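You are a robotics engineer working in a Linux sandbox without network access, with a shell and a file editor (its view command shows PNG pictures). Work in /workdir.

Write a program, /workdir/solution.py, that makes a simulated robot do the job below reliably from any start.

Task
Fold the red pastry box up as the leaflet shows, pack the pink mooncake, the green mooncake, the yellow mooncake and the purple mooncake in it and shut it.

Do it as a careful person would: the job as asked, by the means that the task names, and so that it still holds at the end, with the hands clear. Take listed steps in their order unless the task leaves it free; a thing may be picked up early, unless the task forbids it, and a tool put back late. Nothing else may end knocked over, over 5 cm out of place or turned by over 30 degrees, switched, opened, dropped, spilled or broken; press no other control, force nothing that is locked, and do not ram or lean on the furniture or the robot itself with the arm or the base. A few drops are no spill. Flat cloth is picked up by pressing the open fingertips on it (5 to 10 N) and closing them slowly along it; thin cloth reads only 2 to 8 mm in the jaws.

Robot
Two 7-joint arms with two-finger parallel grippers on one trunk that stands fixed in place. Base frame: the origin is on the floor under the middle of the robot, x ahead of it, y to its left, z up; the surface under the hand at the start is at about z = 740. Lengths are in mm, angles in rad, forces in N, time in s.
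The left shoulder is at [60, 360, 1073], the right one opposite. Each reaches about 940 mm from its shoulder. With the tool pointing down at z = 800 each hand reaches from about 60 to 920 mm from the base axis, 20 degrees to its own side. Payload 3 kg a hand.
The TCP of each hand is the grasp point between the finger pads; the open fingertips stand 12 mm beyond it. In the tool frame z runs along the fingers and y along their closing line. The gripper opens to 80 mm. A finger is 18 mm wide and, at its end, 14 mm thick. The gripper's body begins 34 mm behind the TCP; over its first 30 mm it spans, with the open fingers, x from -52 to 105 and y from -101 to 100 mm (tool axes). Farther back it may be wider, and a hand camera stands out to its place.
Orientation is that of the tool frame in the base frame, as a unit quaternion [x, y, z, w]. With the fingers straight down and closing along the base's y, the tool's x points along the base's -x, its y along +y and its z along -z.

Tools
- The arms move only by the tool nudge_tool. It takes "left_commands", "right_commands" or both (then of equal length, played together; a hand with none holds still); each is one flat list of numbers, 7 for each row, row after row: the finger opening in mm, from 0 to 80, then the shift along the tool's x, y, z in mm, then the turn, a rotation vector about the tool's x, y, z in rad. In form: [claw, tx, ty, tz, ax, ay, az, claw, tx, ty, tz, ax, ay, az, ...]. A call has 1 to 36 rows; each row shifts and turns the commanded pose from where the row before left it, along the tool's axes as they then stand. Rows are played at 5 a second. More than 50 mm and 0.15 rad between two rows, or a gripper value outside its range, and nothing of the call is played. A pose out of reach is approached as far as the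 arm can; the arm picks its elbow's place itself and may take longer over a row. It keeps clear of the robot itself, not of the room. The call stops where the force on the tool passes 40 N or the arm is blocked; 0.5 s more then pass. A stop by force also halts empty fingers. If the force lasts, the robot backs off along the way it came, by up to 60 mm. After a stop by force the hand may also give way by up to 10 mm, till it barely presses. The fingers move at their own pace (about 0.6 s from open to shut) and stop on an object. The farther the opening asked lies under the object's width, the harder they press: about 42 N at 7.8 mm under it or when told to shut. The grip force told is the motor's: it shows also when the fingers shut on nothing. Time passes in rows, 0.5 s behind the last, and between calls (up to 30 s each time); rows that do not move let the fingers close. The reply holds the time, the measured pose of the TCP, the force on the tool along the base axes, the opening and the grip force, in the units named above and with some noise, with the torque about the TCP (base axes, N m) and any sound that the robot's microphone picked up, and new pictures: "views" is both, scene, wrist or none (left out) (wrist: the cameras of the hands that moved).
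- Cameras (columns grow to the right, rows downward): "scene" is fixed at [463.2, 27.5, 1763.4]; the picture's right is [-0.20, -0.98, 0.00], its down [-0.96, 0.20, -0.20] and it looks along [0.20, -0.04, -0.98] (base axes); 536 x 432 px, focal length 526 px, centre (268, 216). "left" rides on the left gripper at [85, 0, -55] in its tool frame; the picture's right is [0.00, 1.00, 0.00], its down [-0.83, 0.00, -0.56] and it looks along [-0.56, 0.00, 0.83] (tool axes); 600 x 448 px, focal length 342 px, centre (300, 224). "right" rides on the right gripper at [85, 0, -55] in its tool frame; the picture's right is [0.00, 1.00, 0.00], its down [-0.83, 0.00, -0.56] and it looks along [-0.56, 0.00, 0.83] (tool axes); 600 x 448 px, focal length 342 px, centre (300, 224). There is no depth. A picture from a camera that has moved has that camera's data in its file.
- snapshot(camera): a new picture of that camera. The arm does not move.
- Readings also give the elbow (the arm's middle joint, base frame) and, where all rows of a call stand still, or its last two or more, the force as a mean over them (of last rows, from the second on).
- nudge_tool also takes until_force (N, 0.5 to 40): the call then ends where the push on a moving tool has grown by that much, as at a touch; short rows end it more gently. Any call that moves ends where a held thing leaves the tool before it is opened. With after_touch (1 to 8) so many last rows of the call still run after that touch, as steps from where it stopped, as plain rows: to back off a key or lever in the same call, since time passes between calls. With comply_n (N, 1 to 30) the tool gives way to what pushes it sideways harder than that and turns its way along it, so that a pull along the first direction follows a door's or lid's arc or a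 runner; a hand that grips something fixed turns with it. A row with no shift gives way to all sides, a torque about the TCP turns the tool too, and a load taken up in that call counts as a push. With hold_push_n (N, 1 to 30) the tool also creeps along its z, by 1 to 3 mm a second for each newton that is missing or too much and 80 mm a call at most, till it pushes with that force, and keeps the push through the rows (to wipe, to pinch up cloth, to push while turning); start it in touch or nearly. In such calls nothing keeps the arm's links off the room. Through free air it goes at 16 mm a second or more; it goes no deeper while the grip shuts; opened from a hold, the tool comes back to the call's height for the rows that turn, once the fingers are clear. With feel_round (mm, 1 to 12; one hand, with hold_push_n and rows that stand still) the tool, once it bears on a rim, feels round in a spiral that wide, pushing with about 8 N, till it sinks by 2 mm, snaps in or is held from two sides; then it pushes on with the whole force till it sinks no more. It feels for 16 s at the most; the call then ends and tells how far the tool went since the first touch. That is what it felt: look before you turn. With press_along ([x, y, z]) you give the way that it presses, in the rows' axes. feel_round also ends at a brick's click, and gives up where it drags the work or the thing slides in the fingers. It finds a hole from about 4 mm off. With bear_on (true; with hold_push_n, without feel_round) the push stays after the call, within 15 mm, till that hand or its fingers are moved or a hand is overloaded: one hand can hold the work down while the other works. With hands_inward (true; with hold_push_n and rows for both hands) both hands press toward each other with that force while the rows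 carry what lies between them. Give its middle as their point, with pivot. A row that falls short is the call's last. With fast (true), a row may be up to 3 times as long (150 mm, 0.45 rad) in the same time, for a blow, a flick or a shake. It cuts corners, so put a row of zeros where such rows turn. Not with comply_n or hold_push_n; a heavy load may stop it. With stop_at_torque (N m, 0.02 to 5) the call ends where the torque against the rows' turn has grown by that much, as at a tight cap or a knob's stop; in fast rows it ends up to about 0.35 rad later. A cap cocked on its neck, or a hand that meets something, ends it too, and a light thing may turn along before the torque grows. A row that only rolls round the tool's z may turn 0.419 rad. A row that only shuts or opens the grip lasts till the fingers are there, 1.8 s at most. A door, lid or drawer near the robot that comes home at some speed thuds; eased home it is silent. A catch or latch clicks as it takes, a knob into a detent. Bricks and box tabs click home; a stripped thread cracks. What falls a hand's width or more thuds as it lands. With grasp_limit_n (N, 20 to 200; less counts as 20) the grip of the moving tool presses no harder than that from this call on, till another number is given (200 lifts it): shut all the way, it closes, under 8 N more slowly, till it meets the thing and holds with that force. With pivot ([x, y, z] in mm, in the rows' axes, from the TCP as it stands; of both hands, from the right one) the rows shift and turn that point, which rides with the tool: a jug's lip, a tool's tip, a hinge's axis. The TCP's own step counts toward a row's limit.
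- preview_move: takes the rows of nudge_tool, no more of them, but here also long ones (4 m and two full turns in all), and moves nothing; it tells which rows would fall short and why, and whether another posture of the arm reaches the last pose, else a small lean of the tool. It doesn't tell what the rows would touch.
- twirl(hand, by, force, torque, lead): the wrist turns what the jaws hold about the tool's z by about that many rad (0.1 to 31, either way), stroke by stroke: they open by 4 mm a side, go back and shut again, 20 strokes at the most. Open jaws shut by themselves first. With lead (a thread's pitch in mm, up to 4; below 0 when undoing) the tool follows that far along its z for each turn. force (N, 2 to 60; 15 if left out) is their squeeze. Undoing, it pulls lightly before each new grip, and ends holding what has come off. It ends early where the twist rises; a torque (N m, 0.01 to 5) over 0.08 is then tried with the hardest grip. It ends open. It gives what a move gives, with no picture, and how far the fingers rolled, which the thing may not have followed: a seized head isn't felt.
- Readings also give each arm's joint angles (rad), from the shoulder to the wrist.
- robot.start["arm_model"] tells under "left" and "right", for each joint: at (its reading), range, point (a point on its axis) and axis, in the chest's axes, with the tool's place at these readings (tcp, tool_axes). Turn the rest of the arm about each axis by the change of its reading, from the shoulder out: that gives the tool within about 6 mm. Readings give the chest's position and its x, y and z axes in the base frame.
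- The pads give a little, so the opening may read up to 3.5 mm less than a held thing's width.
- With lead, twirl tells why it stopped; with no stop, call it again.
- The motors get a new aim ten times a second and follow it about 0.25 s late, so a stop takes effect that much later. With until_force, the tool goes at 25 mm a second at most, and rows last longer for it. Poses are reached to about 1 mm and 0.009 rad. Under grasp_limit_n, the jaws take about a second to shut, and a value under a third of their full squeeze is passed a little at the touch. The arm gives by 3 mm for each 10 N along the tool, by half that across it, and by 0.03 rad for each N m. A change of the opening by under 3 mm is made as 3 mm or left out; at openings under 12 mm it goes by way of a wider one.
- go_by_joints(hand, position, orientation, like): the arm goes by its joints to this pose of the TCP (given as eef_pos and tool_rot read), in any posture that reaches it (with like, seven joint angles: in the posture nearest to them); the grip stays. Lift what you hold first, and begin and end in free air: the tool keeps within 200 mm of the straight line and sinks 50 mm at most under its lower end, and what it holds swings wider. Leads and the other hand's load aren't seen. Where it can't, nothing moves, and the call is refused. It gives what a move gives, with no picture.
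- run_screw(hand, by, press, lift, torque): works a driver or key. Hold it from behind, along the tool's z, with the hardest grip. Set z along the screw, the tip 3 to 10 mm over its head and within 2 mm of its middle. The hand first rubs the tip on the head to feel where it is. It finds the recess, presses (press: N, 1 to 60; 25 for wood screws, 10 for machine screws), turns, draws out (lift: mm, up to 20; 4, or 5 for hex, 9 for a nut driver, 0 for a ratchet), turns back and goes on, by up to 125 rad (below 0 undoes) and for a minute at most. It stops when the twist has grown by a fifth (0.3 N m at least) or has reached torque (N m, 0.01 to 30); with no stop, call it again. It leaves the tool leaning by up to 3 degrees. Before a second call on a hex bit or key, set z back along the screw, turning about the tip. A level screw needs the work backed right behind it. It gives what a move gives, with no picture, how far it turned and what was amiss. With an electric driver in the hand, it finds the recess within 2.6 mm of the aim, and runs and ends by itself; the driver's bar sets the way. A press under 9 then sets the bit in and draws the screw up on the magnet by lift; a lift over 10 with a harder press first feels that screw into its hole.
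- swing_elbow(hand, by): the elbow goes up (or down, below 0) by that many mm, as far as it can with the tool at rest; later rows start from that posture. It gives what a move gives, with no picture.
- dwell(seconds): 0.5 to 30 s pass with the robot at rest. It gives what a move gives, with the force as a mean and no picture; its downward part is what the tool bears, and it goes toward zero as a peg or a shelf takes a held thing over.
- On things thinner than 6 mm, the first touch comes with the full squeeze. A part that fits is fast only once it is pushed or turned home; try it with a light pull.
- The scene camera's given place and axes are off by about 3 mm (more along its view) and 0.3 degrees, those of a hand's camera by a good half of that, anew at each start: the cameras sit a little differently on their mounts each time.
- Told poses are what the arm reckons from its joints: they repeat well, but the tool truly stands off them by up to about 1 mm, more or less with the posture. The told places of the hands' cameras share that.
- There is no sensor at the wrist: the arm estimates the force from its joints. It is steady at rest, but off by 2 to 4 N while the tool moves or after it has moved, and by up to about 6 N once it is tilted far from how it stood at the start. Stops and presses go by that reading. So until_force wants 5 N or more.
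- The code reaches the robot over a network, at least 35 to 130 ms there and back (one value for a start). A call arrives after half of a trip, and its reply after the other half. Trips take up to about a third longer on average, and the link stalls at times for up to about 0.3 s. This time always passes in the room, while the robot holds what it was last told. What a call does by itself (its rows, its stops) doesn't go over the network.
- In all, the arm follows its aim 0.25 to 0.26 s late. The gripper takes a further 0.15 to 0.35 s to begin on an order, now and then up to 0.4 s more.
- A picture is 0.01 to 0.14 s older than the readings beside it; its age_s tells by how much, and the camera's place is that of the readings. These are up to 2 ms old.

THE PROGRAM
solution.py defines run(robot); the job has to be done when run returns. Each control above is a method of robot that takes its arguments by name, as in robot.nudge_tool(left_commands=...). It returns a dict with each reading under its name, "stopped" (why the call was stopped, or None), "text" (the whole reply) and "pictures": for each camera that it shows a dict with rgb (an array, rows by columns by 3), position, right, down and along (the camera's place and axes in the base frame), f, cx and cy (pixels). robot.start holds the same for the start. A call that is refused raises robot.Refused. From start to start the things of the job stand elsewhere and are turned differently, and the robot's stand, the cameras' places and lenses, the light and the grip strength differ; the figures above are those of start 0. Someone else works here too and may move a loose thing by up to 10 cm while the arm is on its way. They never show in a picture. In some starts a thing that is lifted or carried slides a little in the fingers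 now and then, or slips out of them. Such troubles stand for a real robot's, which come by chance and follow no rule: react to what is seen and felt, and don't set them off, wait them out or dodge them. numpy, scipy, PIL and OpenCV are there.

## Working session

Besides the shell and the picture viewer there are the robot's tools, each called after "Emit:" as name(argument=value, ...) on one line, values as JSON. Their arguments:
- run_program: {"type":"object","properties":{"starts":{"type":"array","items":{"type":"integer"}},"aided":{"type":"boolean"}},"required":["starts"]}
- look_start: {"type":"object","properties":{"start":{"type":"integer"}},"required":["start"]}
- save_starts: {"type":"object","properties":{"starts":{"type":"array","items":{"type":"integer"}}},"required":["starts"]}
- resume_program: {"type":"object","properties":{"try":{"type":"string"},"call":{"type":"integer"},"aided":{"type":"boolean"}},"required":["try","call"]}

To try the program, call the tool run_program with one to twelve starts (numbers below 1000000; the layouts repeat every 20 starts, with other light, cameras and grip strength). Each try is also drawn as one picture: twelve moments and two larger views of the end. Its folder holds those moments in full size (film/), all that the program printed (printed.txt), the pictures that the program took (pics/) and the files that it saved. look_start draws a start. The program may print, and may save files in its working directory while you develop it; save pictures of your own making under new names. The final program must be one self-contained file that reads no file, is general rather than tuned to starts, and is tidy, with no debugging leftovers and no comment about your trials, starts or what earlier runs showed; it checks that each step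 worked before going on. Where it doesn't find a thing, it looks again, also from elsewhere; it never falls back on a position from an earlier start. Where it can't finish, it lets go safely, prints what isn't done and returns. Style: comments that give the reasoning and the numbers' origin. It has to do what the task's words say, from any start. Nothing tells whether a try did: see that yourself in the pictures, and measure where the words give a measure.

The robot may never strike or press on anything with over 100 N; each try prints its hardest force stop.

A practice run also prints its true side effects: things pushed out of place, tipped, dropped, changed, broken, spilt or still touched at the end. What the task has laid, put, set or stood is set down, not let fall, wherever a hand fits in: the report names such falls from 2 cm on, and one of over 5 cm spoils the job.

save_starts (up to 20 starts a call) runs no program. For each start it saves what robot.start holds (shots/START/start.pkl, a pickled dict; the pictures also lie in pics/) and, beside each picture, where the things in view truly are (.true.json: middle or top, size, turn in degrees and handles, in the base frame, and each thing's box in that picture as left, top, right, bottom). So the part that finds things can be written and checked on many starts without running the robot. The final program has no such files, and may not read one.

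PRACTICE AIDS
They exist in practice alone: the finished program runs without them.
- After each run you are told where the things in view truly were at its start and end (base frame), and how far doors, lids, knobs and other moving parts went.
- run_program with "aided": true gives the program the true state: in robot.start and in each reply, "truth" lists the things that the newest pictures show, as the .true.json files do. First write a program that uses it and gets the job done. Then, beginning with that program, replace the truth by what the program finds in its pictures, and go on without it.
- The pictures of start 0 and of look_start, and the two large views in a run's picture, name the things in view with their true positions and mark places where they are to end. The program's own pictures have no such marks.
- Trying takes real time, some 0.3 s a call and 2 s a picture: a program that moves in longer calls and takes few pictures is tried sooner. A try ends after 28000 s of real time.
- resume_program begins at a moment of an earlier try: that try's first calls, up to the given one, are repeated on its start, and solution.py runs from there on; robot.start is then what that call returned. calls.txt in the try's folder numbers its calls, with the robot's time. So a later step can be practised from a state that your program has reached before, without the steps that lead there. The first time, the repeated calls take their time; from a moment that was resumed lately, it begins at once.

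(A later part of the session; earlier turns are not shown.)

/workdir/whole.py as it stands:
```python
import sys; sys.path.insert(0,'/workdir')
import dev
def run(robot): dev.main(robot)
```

Emit:
run_program(starts=[110,111,112,115,116,117,118,103])

```text
start 110: the program ran to its end; ended at 996 s after 597 calls; force stops 2, the hardest at 66 N; side effects: none; picture: runs/075_start110/film.png
truly, at the start (base frame, mm): red pastry box middle [514.0, 243.0, 750.0], turned 179.0 degrees; pink mooncake middle [430.0, 537.0, 759.0], turned 33.0 degrees; red pastry box inside top [514.0, 241.0, 752.0], turned 179.0 degrees; green mooncake middle [442.0, -214.0, 760.0], turned 21.0 degrees; yellow mooncake middle [674.0, 424.0, 760.0], turned 56.0 degrees; purple mooncake middle [571.0, -209.0, 760.0], turned 93.0 degrees; red pastry box right front ear middle [413.0, 352.0, 750.0], turned to -0.0 degrees (shut 90.0, open 0.0); red pastry box front wall middle [516.0, 351.0, 750.0], turned to -0.0 degrees (shut 90.0, open 0.0); red pastry box wall top middle [517.0, 381.0, 750.0], turned to 0.0 degrees (shut 90.0, open 0.0); red pastry box inner wall middle [517.0, 410.0, 750.0], turned to 0.0 degrees (shut 90.0, open 0.0); red pastry box right side middle [411.0, 245.0, 750.0], turned to -0.0 degrees (shut 90.0, open 0.0); red pastry box left front ear middle [619.0, 349.0, 750.0], turned to -0.0 degrees (shut 90.0, open 0.0); red pastry box left side middle [618.0, 241.0, 750.0], turned to -0.0 degrees (shut 90.0, open 0.0); red pastry box right lid wing middle [418.0, 30.0, 750.0], turned to 0.0 degrees (shut 90.0, open 0.0); red pastry box right back ear middle [410.0, 137.0, 750.0], turned to 0.0 degrees (shut 90.0, open 0.0); red pastry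 box lid flap middle [509.0, -67.0, 750.0], turned to 0.0 degrees (shut 90.0, open 0.0)
truly, at the end (base frame, mm): red pastry box middle [512.0, 214.0, 750.0], turned 179.0 degrees; pink mooncake middle [536.0, 240.0, 763.0], turned 78.0 degrees; red pastry box inside top [512.0, 212.0, 752.0], turned 179.0 degrees; green mooncake middle [485.0, 238.0, 763.0], turned 75.0 degrees; yellow mooncake middle [539.0, 183.0, 763.0], turned 11.0 degrees; purple mooncake middle [570.0, -209.0, 760.0], turned 94.0 degrees; red pastry box lid flap middle [508.0, -80.0, 772.0], turned to 73.7 degrees (shut 90.0, open 0.0); red pastry box right lid wing middle [439.0, 0.0, 771.0], turned to 95.3 degrees (shut 90.0, open 0.0); red pastry box wall top middle [513.0, 292.0, 803.0], turned to 90.5 degrees (shut 90.0, open 0.0); red pastry box lid middle [509.0, 2.0, 750.0], turned to -0.0 degrees (shut 90.0, open 0.0); red pastry box front wall middle [513.0, 295.0, 777.0], turned to 89.5 degrees (shut 90.0, open 0.0); red pastry box left lid wing middle [579.0, -2.0, 771.0], turned to 95.5 degrees (shut 90.0, open 0.0); red pastry box inner wall middle [513.0, 288.0, 777.0], turned to 88.7 degrees (shut 90.0, open 0.0); red pastry box right side middle [435.0, 215.0, 777.0], turned to 90.7 degrees (shut 90.0, open 0.0); red pastry box right back ear middle [464.0, 138.0, 777.0], turned to 93.6 degrees (shut 90.0, open 0.0); red pastry box back wall middle [510.0, 105.0, 750.0], turned to 0.0 degrees (shut 90.0, open 0.0)
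truly, parts that move: red pastry box right front ear turns from 90 (shut) to 0 (open) degrees: -0 at the start, -51 to 144.1 on the way, 89.6 at the end; red pastry box front wall turns from 90 (shut) to 0 (open) degrees: -0 at the start, -1.6 to 90.6 on the way, 89.5 at the end; red pastry box wall top turns from 90 (shut) to 0 (open) degrees: 0 at the start, -0.1 to 90.6 on the way, 90.5 at the end; red pastry box inner wall turns from 90 (shut) to 0 (open) degrees: 0 at the start, 0 to 109.2 on the way, 88.7 at the end; red pastry box right side turns from 90 (shut) to 0 (open) degrees: -0 at the start, -0 to 154.9 on the way, 90.7 at the end; red pastry box left front ear turns from 90 (shut) to 0 (open) degrees: -0 at the start, -12.9 to 142.5 on the way, 89.6 at the end; red pastry box left side turns from 90 (shut) to 0 (open) degrees: -0 at the start, -0 to 149.9 on the way, 90.2 at the end; red pastry box right lid wing turns from 90 (shut) to 0 (open) degrees: 0 at the start, 0 to 162.1 on the way, 95.3 at the end
the near side wall: stopped in row 4 (left hand): the force on the tool passed its limit at 66 N (the readings are from after the stop); the commanded pose is now the measured one
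the near side wall: stopped in row 4 (left hand): the force on the tool passed its limit at 40 N (the readings are from after the stop); the commanded pose is now the measured one
packing the purple mooncake: the fingers get no hold on the purple mooncake
packing the purple mooncake: the fingers get no hold on the purple mooncake
packing the purple mooncake: the fingers get no hold on the purple mooncake
packing the purple mooncake: the fingers get no hold on the purple mooncake
Not done: packing the purple mooncake, shutting the box

start 111: the program ran to its end; ended at 814 s after 476 calls; force stops 0; side effects: none; picture: runs/075_start111/film.png
truly, at the start (base frame, mm): red pastry box middle [592.0, 276.0, 750.0], turned 179.0 degrees; pink mooncake middle [494.0, 531.0, 760.0], turned -163.0 degrees; red pastry box inside top [592.0, 274.0, 752.0], turned 179.0 degrees; green mooncake middle [595.0, -204.0, 759.0], turned 23.0 degrees; yellow mooncake middle [735.0, 465.0, 760.0], turned -164.0 degrees; purple mooncake middle [749.0, -154.0, 759.0], turned 172.0 degrees; red pastry box lid flap middle [587.0, -34.0, 750.0], turned to 0.0 degrees (shut 90.0, open 0.0); red pastry box wall top middle [594.0, 414.0, 750.0], turned to 0.0 degrees (shut 90.0, open 0.0); red pastry box inner wall middle [594.0, 443.0, 750.0], turned to 0.0 degrees (shut 90.0, open 0.0); red pastry box lid middle [588.0, 64.0, 750.0], turned to 0.0 degrees (shut 90.0, open 0.0); red pastry box front wall middle [593.0, 384.0, 750.0], turned to -0.0 degrees (shut 90.0, open 0.0); red pastry box right front ear middle [490.0, 385.0, 750.0], turned to -0.0 degrees (shut 90.0, open 0.0); red pastry box left lid wing middle [681.0, 59.0, 750.0], turned to 0.0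 degrees (shut 90.0, open 0.0); red pastry box right lid wing middle [496.0, 62.0, 750.0], turned to 0.0 degrees (shut 90.0, open 0.0); red pastry box left front ear middle [696.0, 381.0, 750.0], turned to -0.0 degrees (shut 90.0, open 0.0); red pastry box right side middle [489.0, 277.0, 750.0], turned to -0.0 degrees (shut 90.0, open 0.0)
truly, at the end (base frame, mm): red pastry box middle [521.0, 207.0, 750.0], turned 178.0 degrees; pink mooncake middle [551.0, 229.0, 763.0], turned 168.0 degrees; red pastry box inside top [521.0, 205.0, 752.0], turned 178.0 degrees; green mooncake middle [594.0, -211.0, 757.0], turned 26.0 degrees; yellow mooncake middle [736.0, 465.0, 760.0], turned -164.0 degrees; purple mooncake middle [753.0, -153.0, 758.0], turned 171.0 degrees; red pastry box lid flap middle [512.0, -87.0, 771.0], turned to 71.8 degrees (shut 90.0, open 0.0); red pastry box right lid wing middle [445.0, -5.0, 771.0], turned to 96.3 degrees (shut 90.0, open 0.0); red pastry box wall top middle [524.0, 286.0, 804.0], turned to 90.3 degrees (shut 90.0, open 0.0); red pastry box lid middle [514.0, -4.0, 750.0], turned to 0.0 degrees (shut 90.0, open 0.0); red pastry box left lid wing middle [584.0, -10.0, 771.0], turned to 95.1 degrees (shut 90.0, open 0.0); red pastry box front wall middle [524.0, 289.0, 777.0], turned to 89.5 degrees (shut 90.0, open 0.0); red pastry box inner wall middle [524.0, 282.0, 777.0], turned to 88.9 degrees (shut 90.0, open 0.0); red pastry box right side middle [445.0, 210.0, 777.0], turned to 90.2 degrees (shut 90.0, open 0.0); red pastry box right back ear middle [472.0, 132.0, 777.0], turned to 93.8 degrees (shut 90.0, open 0.0); red pastry box back wall middle [518.0, 99.0, 750.0], turned to -0.0 degrees (shut 90.0, open 0.0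)
truly, parts that move: red pastry box lid flap turns from 90 (shut) to 0 (open) degrees: 0 at the start, -0.1 to 127.1 on the way, 71.8 at the end; red pastry box wall top turns from 90 (shut) to 0 (open) degrees: 0 at the start, 0 to 97.7 on the way, 90.3 at the end; red pastry box inner wall turns from 90 (shut) to 0 (open) degrees: 0 at the start, 0 to 107.2 on the way, 88.9 at the end; red pastry box lid turns from 90 (shut) to 0 (open) degrees: 0 at the start, -2.4 to 0.8 on the way, 0 at the end; red pastry box front wall turns from 90 (shut) to 0 (open) degrees: -0 at the start, -1.6 to 90.7 on the way, 89.5 at the end; red pastry box right front ear turns from 90 (shut) to 0 (open) degrees: -0 at the start, -48.9 to 143.4 on the way, 89.6 at the end; red pastry box left lid wing turns from 90 (shut) to 0 (open) degrees: 0 at the start, 0 to 162.8 on the way, 95.1 at the end; red pastry box right lid wing turns from 90 (shut) to 0 (open) degrees: 0 at the start, 0 to 164.8 on the way, 96.3 at the end
packing the green mooncake: the green mooncake is not in the hand
packing the green mooncake: the green mooncake is not in the hand
packing the green mooncake: the green mooncake is not in the hand
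packing the green mooncake: the green mooncake is not in the hand
Not done: packing the green mooncake, packing the yellow mooncake, packing the purple mooncake, shutting the box

start 112: the program ran to its end; ended at 446 s after 228 calls; force stops 4, the hardest at 55 N; side effects: none; picture: runs/075_start112/film.png
truly, at the start (base frame, mm): red pastry box middle [480.0, 186.0, 750.0], turned 180.0 degrees; pink mooncake middle [455.0, 484.0, 757.0], turned -133.0 degrees; red pastry box inside top [480.0, 184.0, 752.0], turned 180.0 degrees; green mooncake middle [387.0, -182.0, 760.0], turned 68.0 degrees; yellow mooncake middle [649.0, 396.0, 758.0], turned 156.0 degrees; purple mooncake middle [635.0, 1.0, 760.0], turned 177.0 degrees; red pastry box wall top middle [481.0, 324.0, 750.0], turned to -0.0 degrees (shut 90.0, open 0.0); red pastry box inner wall middle [481.0, 354.0, 750.0], turned to 0.0 degrees (shut 90.0, open 0.0); red pastry box right front ear middle [377.0, 294.0, 750.0], turned to -0.0 degrees (shut 90.0, open 0.0); red pastry box front wall middle [480.0, 294.0, 750.0], turned to -0.0 degrees (shut 90.0, open 0.0); red pastry box right side middle [376.0, 187.0, 750.0], turned to -0.0 degrees (shut 90.0, open 0.0); red pastry box left front ear middle [583.0, 293.0, 750.0], turned to -0.0 degrees (shut 90.0, open 0.0); red pastry box right lid wing middle [386.0, -28.0, 750.0], turned to 0.0 degrees (shut 90.0, open 0.0); red pastry box lid middle [478.0, -25.0, 750.0], turned to 0.0 degrees (shut 90.0, open 0.0); red pastry box lid flap middle [477.0, -123.0, 750.0], turned to 0.0 degrees (shut 90.0, open 0.0); red pastry box left side middle [583.0, 185.0, 750.0], turned to -0.0 degrees (shut 90.0, open 0.0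)
truly, at the end (base frame, mm): red pastry box middle [490.0, 185.0, 750.0], turned 179.0 degrees; pink mooncake middle [455.0, 486.0, 757.0], turned -133.0 degrees; red pastry box inside top [490.0, 183.0, 752.0], turned 179.0 degrees; green mooncake middle [387.0, -182.0, 760.0], turned 68.0 degrees; yellow mooncake middle [651.0, 396.0, 758.0], turned 156.0 degrees; purple mooncake middle [635.0, 1.0, 760.0], turned 177.0 degrees; red pastry box lid flap middle [483.0, -125.0, 751.0], turned to 0.0 degrees (shut 90.0, open 0.0); red pastry box right lid wing middle [392.0, -28.0, 751.0], turned to 0.1 degrees (shut 90.0, open 0.0); red pastry box wall top middle [493.0, 306.0, 789.0], turned to 53.3 degrees (shut 90.0, open 0.0); red pastry box inner wall middle [492.0, 283.0, 804.0], turned to 59.3 degrees (shut 90.0, open 0.0); red pastry box lid middle [485.0, -26.0, 750.0], turned to 0.0 degrees (shut 90.0, open 0.0); red pastry box right front ear middle [445.0, 266.0, 777.0], turned to 86.8 degrees (shut 90.0, open 0.0); red pastry box front wall middle [493.0, 287.0, 768.0], turned to 40.7 degrees (shut 90.0, open 0.0); red pastry box left lid wing middle [577.0, -32.0, 751.0], turned to 0.1 degrees (shut 90.0, open 0.0); red pastry box left front ear middle [540.0, 265.0, 778.0], turned to 84.5 degrees (shut 90.0, open 0.0); red pastry box right back ear middle [441.0, 104.0, 777.0], turned to 81.7 degrees (shut 90.0, open 0.0)
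truly, parts that move: red pastry box wall top turns from 90 (shut) to 0 (open) degrees: -0 at the start, -0.1 to 97.9 on the way, 53.3 at the end; red pastry box inner wall turns from 90 (shut) to 0 (open) degrees: 0 at the start, 0 to 106.3 on the way, 59.3 at the end; red pastry box right front ear turns from 90 (shut) to 0 (open) degrees: -0 at the start, -57.6 to 145.3 on the way, 86.8 at the end; red pastry box front wall turns from 90 (shut) to 0 (open) degrees: -0 at the start, -0 to 90.7 on the way, 40.7 at the end; red pastry box right side turns from 90 (shut) to 0 (open) degrees: -0 at the start, -0 to 156.9 on the way, 90.3 at the end; red pastry box left front ear turns from 90 (shut) to 0 (open) degrees: -0 at the start, -14.1 to 143.1 on the way, 84.5 at the end; red pastry box right lid wing turns from 90 (shut) to 0 (open) degrees: 0 at the start, 0 to 0.1 on the way, 0.1 at the end; red pastry box lid turns from 90 (shut) to 0 (open) degrees: 0 at the start, 0 to 0.8 on the way, 0 at the end
the front wall: stopped in row 1 (left hand): the force on the tool passed its limit at 43 N (the readings are from after the stop); the commanded pose is now the measured one
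the front wall: stopped in row 5 (left hand): the force on the tool passed its limit at 51 N (the readings are from after the stop); the commanded pose is now the measured one
the front wall: stopped in row 5 (left hand): the force on the tool passed its limit at 49 N (the readings are from after the stop); the commanded pose is now the measured one
the front wall: stopped in row 5 (left hand): the force on the tool passed its limit at 55 N (the readings are from after the stop); the commanded pose is now the measured one
Not done: the front wall, setting the back ears, the near lid wing, the far lid wing, the lid's flap, placing the box for packing, packing the pink mooncake, packing the green mooncake, packing the yellow mooncake, packing the purple mooncake, shutting the box

start 115: the program ran to its end; ended at 1021 s after 605 calls; force stops 0; side effects: none; picture: runs/075_start115/film.png
truly, at the start (base frame, mm): red pastry box middle [642.0, 33.0, 750.0], turned -180.0 degrees; pink mooncake middle [688.0, 290.0, 760.0], turned -124.0 degrees; red pastry box inside top [642.0, 31.0, 752.0], turned -180.0 degrees; green mooncake middle [683.0, -448.0, 758.0], turned 163.0 degrees; yellow mooncake middle [790.0, 296.0, 760.0], turned -77.0 degrees; purple mooncake middle [765.0, -447.0, 759.0], turned -51.0 degrees; red pastry box right lid wing middle [550.0, -182.0, 750.0], turned to 0.0 degrees (shut 90.0, open 0.0); red pastry box lid flap middle [642.0, -277.0, 750.0], turned to 0.0 degrees (shut 90.0, open 0.0); red pastry box lid middle [642.0, -178.0, 750.0], turned to 0.0 degrees (shut 90.0, open 0.0); red pastry box right back ear middle [539.0, -75.0, 750.0], turned to 0.0 degrees (shut 90.0, open 0.0); red pastry box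 inner wall middle [642.0, 200.0, 750.0], turned to 0.0 degrees (shut 90.0, open 0.0); red pastry box wall top middle [642.0, 171.0, 750.0], turned to 0.0 degrees (shut 90.0, open 0.0); red pastry box front wall middle [642.0, 141.0, 750.0], turned to -0.0 degrees (shut 90.0, open 0.0); red pastry box back wall middle [642.0, -75.0, 750.0], turned to -0.0 degrees (shut 90.0, open 0.0); red pastry box left lid wing middle [735.0, -182.0, 750.0], turned to 0.0 degrees (shut 90.0, open 0.0); red pastry box left front ear middle [745.0, 140.0, 750.0], turned to -0.0 degrees (shut 90.0, open 0.0)
truly, at the end (base frame, mm): red pastry box middle [564.0, 241.0, 750.0], turned 179.0 degrees; pink mooncake middle [590.0, 274.0, 763.0], turned -118.0 degrees; red pastry box inside top [564.0, 240.0, 752.0], turned 179.0 degrees; green mooncake middle [591.0, 224.0, 763.0], turned 123.0 degrees; yellow mooncake middle [538.0, 272.0, 763.0], turned -73.0 degrees; purple mooncake middle [536.0, 223.0, 763.0], turned -102.0 degrees; red pastry box lid flap middle [561.0, -49.0, 796.0], turned to 73.2 degrees (shut 90.0, open 0.0); red pastry box right lid wing middle [490.0, 31.0, 786.0], turned to 90.1 degrees (shut 90.0, open 0.0); red pastry box wall top middle [565.0, 320.0, 803.0], turned to 95.0 degrees (shut 90.0, open 0.0); red pastry box front wall middle [565.0, 323.0, 777.0], turned to 89.5 degrees (shut 90.0, open 0.0); red pastry box inner wall middle [565.0, 316.0, 777.0], turned to 84.2 degrees (shut 90.0, open 0.0); red pastry box lid middle [562.0, 31.0, 766.0], turned to -1.1 degrees (shut 90.0, open 0.0); maple pastry board middle [643.0, -61.0, 744.0], turned -90.0 degrees; red pastry box right side middle [488.0, 242.0, 777.0], turned to 91.1 degrees (shut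 90.0, open 0.0); red pastry box left lid wing middle [632.0, 29.0, 786.0], turned to 95.4 degrees (shut 90.0, open 0.0)
truly, parts that move: red pastry box right lid wing turns from 90 (shut) to 0 (open) degrees: 0 at the start, 0 to 162.5 on the way, 90.1 at the end; red pastry box lid flap turns from 90 (shut) to 0 (open) degrees: 0 at the start, -0.1 to 129.1 on the way, 73.2 at the end; red pastry box lid turns from 90 (shut) to 0 (open) degrees: 0 at the start, -2.6 to 10.5 on the way, -1.1 at the end; red pastry box right back ear turns from 90 (shut) to 0 (open) degrees: 0 at the start, -48.5 to 158.9 on the way, 92.4 at the end; red pastry box inner wall turns from 90 (shut) to 0 (open) degrees: 0 at the start, 0 to 108.9 on the way, 84.2 at the end; red pastry box wall top turns from 90 (shut) to 0 (open) degrees: 0 at the start, -0.1 to 97.8 on the way, 95 at the end; red pastry box front wall turns from 90 (shut) to 0 (open) degrees: -0 at the start, -0.2 to 90.6 on the way, 89.5 at the end; red pastry box back wall turns from 90 (shut) to 0 (open) degrees: -0 at the start, -1.6 to 1.4 on the way, -0 at the end
shutting the box: the lid's end was not felt
shutting the box: the lid's end was not felt
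shutting the box: the lid's end was not felt
shutting the box: the lid's end was not felt
Not done: shutting the box

start 116: the program ran to its end; ended at 795 s after 479 calls; force stops 0; side effects: none; picture: runs/075_start116/film.png
truly, at the start (base frame, mm): red pastry box middle [535.0, 159.0, 750.0], turned -178.0 degrees; pink mooncake middle [460.0, 391.0, 760.0], turned -120.0 degrees; red pastry box inside top [535.0, 157.0, 752.0], turned -178.0 degrees; green mooncake middle [457.0, -247.0, 760.0], turned 75.0 degrees; yellow mooncake middle [667.0, 346.0, 760.0], turned -170.0 degrees; purple mooncake middle [622.0, -283.0, 760.0], turned 28.0 degrees; red pastry box inner wall middle [530.0, 326.0, 750.0], turned to 0.0 degrees (shut 90.0, open 0.0); red pastry box wall top middle [531.0, 297.0, 750.0], turned to -0.0 degrees (shut 90.0, open 0.0); red pastry box front wall middle [532.0, 267.0, 750.0], turned to -0.0 degrees (shut 90.0, open 0.0); red pastry box left front ear middle [634.0, 269.0, 750.0], turned to -0.0 degrees (shut 90.0, open 0.0); red pastry box right front ear middle [429.0, 263.0, 750.0], turned to -0.0 degrees (shut 90.0, open 0.0); red pastry box right lid wing middle [449.0, -59.0, 750.0], turned to 0.0 degrees (shut 90.0, open 0.0); red pastry box right back ear middle [435.0, 48.0, 750.0], turned to 0.0 degrees (shut 90.0, open 0.0); red pastry box lid middle [541.0, -52.0, 750.0], turned to 0.0 degrees (shut 90.0, open 0.0); red pastry box back wall middle [538.0, 51.0, 750.0], turned to -0.0 degrees (shut 90.0, open 0.0); red pastry box lid flap middle [544.0, -151.0, 750.0], turned to 0.0 degrees (shut 90.0, open 0.0)
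truly, at the end (base frame, mm): red pastry box wall top middle [545.0, 234.0, 804.0], turned to 90.5 degrees (shut 90.0, open 0.0); red pastry box front wall middle [545.0, 238.0, 777.0], turned to 89.5 degrees (shut 90.0, open 0.0); red pastry box inner wall middle [545.0, 230.0, 777.0], turned to 88.8 degrees (shut 90.0, open 0.0); red pastry box lid flap middle [545.0, 226.0, 776.0], turned to 85.6 degrees (shut 90.0, open 0.0); red pastry box lid middle [545.0, 149.0, 801.0], turned to 94.2 degrees (shut 90.0, open 0.0); red pastry box right lid wing middle [473.0, 151.0, 780.0], turned to 90.5 degrees (shut 90.0, open 0.0); red pastry box right side middle [469.0, 155.0, 777.0], turned to 90.4 degrees (shut 90.0, open 0.0); red pastry box left lid wing middle [616.0, 152.0, 780.0], turned to 94.3 degrees (shut 90.0, open 0.0); red pastry box left side middle [622.0, 156.0, 777.0], turned to 90.5 degrees (shut 90.0, open 0.0); red pastry box back wall middle [546.0, 73.0, 777.0], turned to 87.8 degrees (shut 90.0, open 0.0); maple pastry board middle [539.0, 65.0, 744.0], turned -88.0 degrees; pastry box leaflet middle [879.0, 195.0, 873.0], turned -82.0 degrees
truly, parts that move: red pastry box inner wall turns from 90 (shut) to 0 (open) degrees: 0 at the start, 0 to 109.3 on the way, 88.8 at the end; red pastry box wall top turns from 90 (shut) to 0 (open) degrees: -0 at the start, -0 to 97.7 on the way, 90.5 at the end; red pastry box front wall turns from 90 (shut) to 0 (open) degrees: -0 at the start, -1.5 to 90.7 on the way, 89.5 at the end; red pastry box left front ear turns from 90 (shut) to 0 (open) degrees: -0 at the start, -32.2 to 145.8 on the way, 89.6 at the end; red pastry box right front ear turns from 90 (shut) to 0 (open) degrees: -0 at the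 start, -56.6 to 142 on the way, 89.6 at the end; red pastry box right lid wing turns from 90 (shut) to 0 (open) degrees: 0 at the start, 0 to 164.4 on the way, 90.5 at the end; red pastry box right back ear turns from 90 (shut) to 0 (open) degrees: 0 at the start, -56.9 to 159.8 on the way, 90.4 at the end; red pastry box lid turns from 90 (shut) to 0 (open) degrees: 0 at the start, -3 to 94.2 on the way, 94.2 at the end
The box is folded, packed and shut.

start 117: the program ran to its end; ended at 1017 s after 639 calls; force stops 0; side effects: none; picture: runs/075_start117/film.png
truly, at the start (base frame, mm): red pastry box middle [500.0, -10.0, 750.0], turned -178.0 degrees; pink mooncake middle [438.0, 289.0, 757.0], turned 159.0 degrees; red pastry box inside top [500.0, -12.0, 752.0], turned -178.0 degrees; green mooncake middle [460.0, -394.0, 760.0], turned 86.0 degrees; yellow mooncake middle [627.0, 223.0, 760.0], turned -49.0 degrees; purple mooncake middle [647.0, -348.0, 760.0], turned -125.0 degrees; red pastry box left lid wing middle [600.0, -221.0, 750.0], turned to 0.0 degrees (shut 90.0, open 0.0); red pastry box lid middle [507.0, -221.0, 750.0], turned to 0.0 degrees (shut 90.0, open 0.0); red pastry box lid flap middle [511.0, -319.0, 750.0], turned to 0.0 degrees (shut 90.0, open 0.0); red pastry box left back ear middle [607.0, -114.0, 750.0], turned to 0.0 degrees (shut 90.0, open 0.0); red pastry box back wall middle [504.0, -118.0, 750.0], turned to -0.0 degrees (shut 90.0, open 0.0); red pastry box right lid wing middle [415.0, -228.0, 750.0], turned to 0.0 degrees (shut 90.0, open 0.0); maple pastry board middle [503.0, -104.0, 744.0], turned -88.0 degrees; red pastry box inner wall middle [494.0, 157.0, 750.0], turned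 to 0.0 degrees (shut 90.0, open 0.0); red pastry box wall top middle [495.0, 128.0, 750.0], turned to -0.0 degrees (shut 90.0, open 0.0); pastry box leaflet middle [824.0, -129.0, 873.0], turned -97.0 degrees
truly, at the end (base frame, mm): red pastry box middle [480.0, 176.0, 751.0], turned -175.0 degrees; pink mooncake middle [504.0, 212.0, 763.0], turned -155.0 degrees; red pastry box inside top [480.0, 175.0, 752.0], turned -175.0 degrees; green mooncake middle [507.0, 161.0, 763.0], turned 93.0 degrees; yellow mooncake middle [451.0, 207.0, 763.0], turned -119.0 degrees; purple mooncake middle [454.0, 158.0, 763.0], turned -125.0 degrees; red pastry box lid flap middle [506.0, -117.0, 771.0], turned to 72.6 degrees (shut 90.0, open 0.0); red pastry box right lid wing middle [427.0, -44.0, 771.0], turned to 89.9 degrees (shut 90.0, open 0.0); red pastry box wall top middle [473.0, 255.0, 803.0], turned to 95.0 degrees (shut 90.0, open 0.0); maple pastry board middle [504.0, -104.0, 744.0], turned -88.0 degrees; red pastry box front wall middle [473.0, 258.0, 777.0], turned to 89.5 degrees (shut 90.0, open 0.0); red pastry box lid middle [498.0, -34.0, 750.0], turned to -0.0 degrees (shut 90.0, open 0.0); red pastry box inner wall middle [473.0, 251.0, 777.0], turned to 84.2 degrees (shut 90.0, open 0.0); red pastry box left lid wing middle [569.0, -31.0, 771.0], turned to 94.1 degrees (shut 90.0, open 0.0); red pastry box right side middle [404.0, 170.0, 777.0], turned to 90.6 degrees (shut 90.0, open 0.0); red pastry box right back ear middle [440.0, 96.0, 777.0], turned to 92.9 degrees (shut 90.0, open 0.0)
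truly, parts that move: red pastry box left lid wing turns from 90 (shut) to 0 (open) degrees: 0 at the start, 0 to 160.5 on the way, 94.1 at the end; red pastry box lid turns from 90 (shut) to 0 (open) degrees: 0 at the start, -1.5 to 11.9 on the way, -0 at the end; red pastry box lid flap turns from 90 (shut) to 0 (open) degrees: 0 at the start, -0.1 to 128.5 on the way, 72.6 at the end; red pastry box left back ear turns from 90 (shut) to 0 (open) degrees: 0 at the start, -30 to 158.6 on the way, 91.9 at the end; red pastry box back wall turns from 90 (shut) to 0 (open) degrees: -0 at the start, -0.7 to 1.2 on the way, 0.3 at the end; red pastry box right lid wing turns from 90 (shut) to 0 (open) degrees: 0 at the start, 0 to 165.3 on the way, 89.9 at the end; red pastry box inner wall turns from 90 (shut) to 0 (open) degrees: 0 at the start, 0 to 109.2 on the way, 84.2 at the end; red pastry box wall top turns from 90 (shut) to 0 (open) degrees: -0 at the start, -0.1 to 97.9 on the way, 95 at the end
packing the pink mooncake: the pink mooncake is not in the hand
packing the green mooncake: the green mooncake is not in the hand
shutting the box: the lid's end was not felt
shutting the box: the lid's end was not felt
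shutting the box: the lid's end was not felt
shutting the box: the lid's end was not felt
Not done: shutting the box

start 118: the program ran to its end; ended at 870 s after 523 calls; force stops 0; side effects: none; picture: runs/075_start118/film.png
truly, at the start (base frame, mm): red pastry box middle [541.0, 82.0, 750.0], turned -180.0 degrees; pink mooncake middle [523.0, 375.0, 758.0], turned 55.0 degrees; red pastry box inside top [541.0, 80.0, 752.0], turned -180.0 degrees; green mooncake middle [510.0, -372.0, 760.0], turned -172.0 degrees; yellow mooncake middle [833.0, 339.0, 751.0], turned -36.0 degrees; purple mooncake middle [651.0, -374.0, 760.0], turned 104.0 degrees; red pastry box inner wall middle [539.0, 250.0, 750.0], turned to 0.0 degrees (shut 90.0, open 0.0); red pastry box wall top middle [540.0, 220.0, 750.0], turned to 0.0 degrees (shut 90.0, open 0.0); red pastry box right front ear middle [437.0, 189.0, 750.0], turned to -0.0 degrees (shut 90.0, open 0.0); red pastry box front wall middle [540.0, 190.0, 750.0], turned to -0.0 degrees (shut 90.0, open 0.0); red pastry box lid flap middle [543.0, -227.0, 750.0], turned to 0.0 degrees (shut 90.0, open 0.0); red pastry box left front ear middle [643.0, 190.0, 750.0], turned to -0.0 degrees (shut 90.0, open 0.0); red pastry box right side middle [438.0, 81.0, 750.0], turned to -0.0 degrees (shut 90.0, open 0.0); red pastry box left lid wing middle [635.0, -132.0, 750.0], turned to 0.0 degrees (shut 90.0, open 0.0); red pastry box lid middle [542.0, -129.0, 750.0], turned to 0.0 degrees (shut 90.0, open 0.0); red pastry box right lid wing middle [450.0, -133.0, 750.0], turned to 0.0 degrees (shut 90.0, open 0.0)
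truly, at the end (base frame, mm): red pastry box wall top middle [518.0, 198.0, 804.0], turned to 89.6 degrees (shut 90.0, open 0.0); red pastry box front wall middle [518.0, 201.0, 777.0], turned to 89.5 degrees (shut 90.0, open 0.0); red pastry box inner wall middle [518.0, 194.0, 777.0], turned to 89.6 degrees (shut 90.0, open 0.0); red pastry box lid flap middle [518.0, 190.0, 777.0], turned to 85.9 degrees (shut 90.0, open 0.0); red pastry box lid middle [520.0, 112.0, 801.0], turned to 93.9 degrees (shut 90.0, open 0.0); red pastry box right lid wing middle [448.0, 114.0, 781.0], turned to 90.6 degrees (shut 90.0, open 0.0); red pastry box right side middle [443.0, 118.0, 777.0], turned to 90.2 degrees (shut 90.0, open 0.0); red pastry box left lid wing middle [589.0, 116.0, 781.0], turned to 96.5 degrees (shut 90.0, open 0.0); red pastry box left side middle [596.0, 121.0, 777.0], turned to 89.7 degrees (shut 90.0, open 0.0); red pastry box back wall middle [521.0, 37.0, 777.0], turned to 87.8 degrees (shut 90.0, open 0.0); maple pastry board middle [542.0, -12.0, 744.0], turned -90.0 degrees; pastry box leaflet middle [838.0, -80.0, 873.0], turned -89.0 degrees
truly, parts that move: red pastry box inner wall turns from 90 (shut) to 0 (open) degrees: 0 at the start, 0 to 109.4 on the way, 89.6 at the end; red pastry box wall top turns from 90 (shut) to 0 (open) degrees: 0 at the start, 0 to 97.5 on the way, 89.6 at the end; red pastry box right front ear turns from 90 (shut) to 0 (open) degrees: -0 at the start, -47.6 to 144.2 on the way, 89.6 at the end; red pastry box front wall turns from 90 (shut) to 0 (open) degrees: -0 at the start, -0.8 to 90.6 on the way, 89.5 at the end; red pastry box lid flap turns from 90 (shut) to 0 (open) degrees: 0 at the start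, -0.1 to 129.7 on the way, 85.9 at the end; red pastry box left front ear turns from 90 (shut) to 0 (open) degrees: -0 at the start, -28.6 to 143 on the way, 89.6 at the end; red pastry box right side turns from 90 (shut) to 0 (open) degrees: -0 at the start, -0 to 154 on the way, 90.2 at the end; red pastry box left lid wing turns from 90 (shut) to 0 (open) degrees: 0 at the start, 0 to 164.9 on the way, 96.5 at the end
The box is folded, packed and shut.

start 103: the program ran to its end; ended at 964 s after 568 calls; force stops 0; side effects: none; picture: runs/075_start103/film.png
truly, at the start (base frame, mm): red pastry box middle [587.0, 116.0, 750.0], turned 180.0 degrees; pink mooncake middle [513.0, 362.0, 760.0], turned 149.0 degrees; red pastry box inside top [587.0, 114.0, 752.0], turned 180.0 degrees; green mooncake middle [546.0, -371.0, 757.0], turned -61.0 degrees; yellow mooncake middle [737.0, 293.0, 760.0], turned -5.0 degrees; purple mooncake middle [748.0, -278.0, 759.0], turned -95.0 degrees; red pastry box lid flap middle [585.0, -194.0, 750.0], turned to 0.0 degrees (shut 90.0, open 0.0); red pastry box inner wall middle [588.0, 283.0, 750.0], turned to 0.0 degrees (shut 90.0, open 0.0); red pastry box wall top middle [588.0, 254.0, 750.0], turned to 0.0 degrees (shut 90.0, open 0.0); red pastry box front wall middle [587.0, 224.0, 750.0], turned to -0.0 degrees (shut 90.0, open 0.0); red pastry box lid middle [585.0, -95.0, 750.0], turned to 0.0 degrees (shut 90.0, open 0.0); red pastry box left lid wing middle [678.0, -99.0, 750.0], turned to 0.0 degrees (shut 90.0, open 0.0); red pastry box left front ear middle [690.0, 223.0, 750.0], turned to -0.0 degrees (shut 90.0, open 0.0); red pastry box right lid wing middle [493.0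, -98.0, 750.0], turned to 0.0 degrees (shut 90.0, open 0.0); red pastry box right front ear middle [484.0, 224.0, 750.0], turned to -0.0 degrees (shut 90.0, open 0.0); red pastry box left side middle [690.0, 115.0, 750.0], turned to -0.0 degrees (shut 90.0, open 0.0)
truly, at the end (base frame, mm): red pastry box middle [573.0, 145.0, 750.0], turned -180.0 degrees; red pastry box wall top middle [572.0, 224.0, 803.0], turned to 93.6 degrees (shut 90.0, open 0.0); red pastry box lid middle [573.0, 138.0, 803.0], turned to 92.4 degrees (shut 90.0, open 0.0); red pastry box lid flap middle [572.0, 215.0, 781.0], turned to 87.3 degrees (shut 90.0, open 0.0); red pastry box front wall middle [572.0, 227.0, 777.0], turned to 89.5 degrees (shut 90.0, open 0.0); red pastry box inner wall middle [572.0, 220.0, 777.0], turned to 85.6 degrees (shut 90.0, open 0.0); red pastry box right lid wing middle [501.0, 141.0, 783.0], turned to 90.2 degrees (shut 90.0, open 0.0); red pastry box right side middle [496.0, 145.0, 777.0], turned to 90.4 degrees (shut 90.0, open 0.0); red pastry box left lid wing middle [643.0, 142.0, 783.0], turned to 93.9 degrees (shut 90.0, open 0.0); red pastry box left side middle [649.0, 146.0, 777.0], turned to 90.4 degrees (shut 90.0, open 0.0); red pastry box back wall middle [573.0, 62.0, 777.0], turned to 87.8 degrees (shut 90.0, open 0.0); maple pastry board middle [586.0, 22.0, 744.0], turned -90.0 degrees; pastry box leaflet middle [934.0, -58.0, 873.0], turned -80.0 degrees
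truly, parts that move: red pastry box lid flap turns from 90 (shut) to 0 (open) degrees: 0 at the start, -0.1 to 141.1 on the way, 87.3 at the end; red pastry box inner wall turns from 90 (shut) to 0 (open) degrees: 0 at the start, 0 to 109.5 on the way, 85.6 at the end; red pastry box wall top turns from 90 (shut) to 0 (open) degrees: 0 at the start, -0.1 to 97.9 on the way, 93.6 at the end; red pastry box front wall turns from 90 (shut) to 0 (open) degrees: -0 at the start, -1.9 to 90.6 on the way, 89.5 at the end; red pastry box lid turns from 90 (shut) to 0 (open) degrees: 0 at the start, -4.7 to 92.4 on the way, 92.4 at the end; red pastry box left lid wing turns from 90 (shut) to 0 (open) degrees: 0 at the start, 0 to 160.6 on the way, 93.9 at the end; red pastry box left front ear turns from 90 (shut) to 0 (open) degrees: -0 at the start, -28.4 to 143.4 on the way, 89.6 at the end; red pastry box right lid wing turns from 90 (shut) to 0 (open) degrees: 0 at the start, 0 to 163 on the way, 90.2 at the end
packing the yellow mooncake: the fingers get no hold on the yellow mooncake
The box is folded, packed and shut.
```

```bash
cd /workdir && cp whole.py solution.py && head -c 1500 runs/075_start110/calls.txt; ls runs/075_start110 | head
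```

```text
1 2.0 s nudge_tool
2 2.9 s nudge_tool
3 3.0 s snapshot
4 3.1 s snapshot
5 3.3 s snapshot
6 10.9 s nudge_tool
7 11.9 s nudge_tool
8 11.9 s snapshot
9 12.1 s snapshot
10 14.7 s nudge_tool
11 15.7 s nudge_tool
12 15.7 s snapshot
13 15.9 s snapshot
14 20.6 s nudge_tool
15 21.5 s nudge_tool
16 21.6 s snapshot
17 21.7 s snapshot
18 26.2 s nudge_tool
19 27.6 s nudge_tool
20 28.3 s nudge_tool
21 29.5 s nudge_tool
22 30.3 s nudge_tool
23 30.3 s snapshot
24 33.4 s nudge_tool
25 34.8 s nudge_tool
26 36.4 s nudge_tool
27 37.7 s nudge_tool
28 39.0 s nudge_tool
29 41.6 s nudge_tool
30 43.0 s nudge_tool
31 45.5 s nudge_tool
32 49.3 s nudge_tool
33 50.3 s nudge_tool
34 50.3 s snapshot
35 50.5 s snapshot
36 55.1 s nudge_tool
37 56.5 s nudge_tool
38 57.2 s nudge_tool
39 58.4 s nudge_tool
40 59.2 s nudge_tool
41 59.2 s snapshot
42 62.2 s nudge_tool
43 63.7 s nudge_tool
44 65.1 s nudge_tool
45 66.7 s nudge_tool
46 67.9 s nudge_tool
47 69.3 s nudge_tool
48 71.8 s nudge_tool
49 73.2 s nudge_tool
50 75.8 s nudge_tool
51 79.5 s nudge_tool
52 80.5 s nudge_tool
53 80.5 s snapshot
54 80.7 s snapshot
55 85.2 s nudge_tool
56 86.5 s nudge_tool
57 87.3 s nudge_tool
58 88.5 s nudge_tool
59 89.2 s nudge_tool
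60 89.3 s snapshot
61 92.3 s nudge_tool
62 93.6 s nudge_tool
63 95.2 s nudge_tool
64 97.2 s nudge_tool
65 98.1 s nudge_tool
66 101.9 s nudge_tool
67 103.2 s nudge_tool
68 105.4 s nudge_tool
69 113.2 s nudge_tool
70 116.7 s dwell
71 119.0 s nudge_tool
72 121.6 s nudge_tool
73 122.5 s nudge_tool
74 122.6 scalls.txt
film
film.png
pics
printed.txt
solution.py
```

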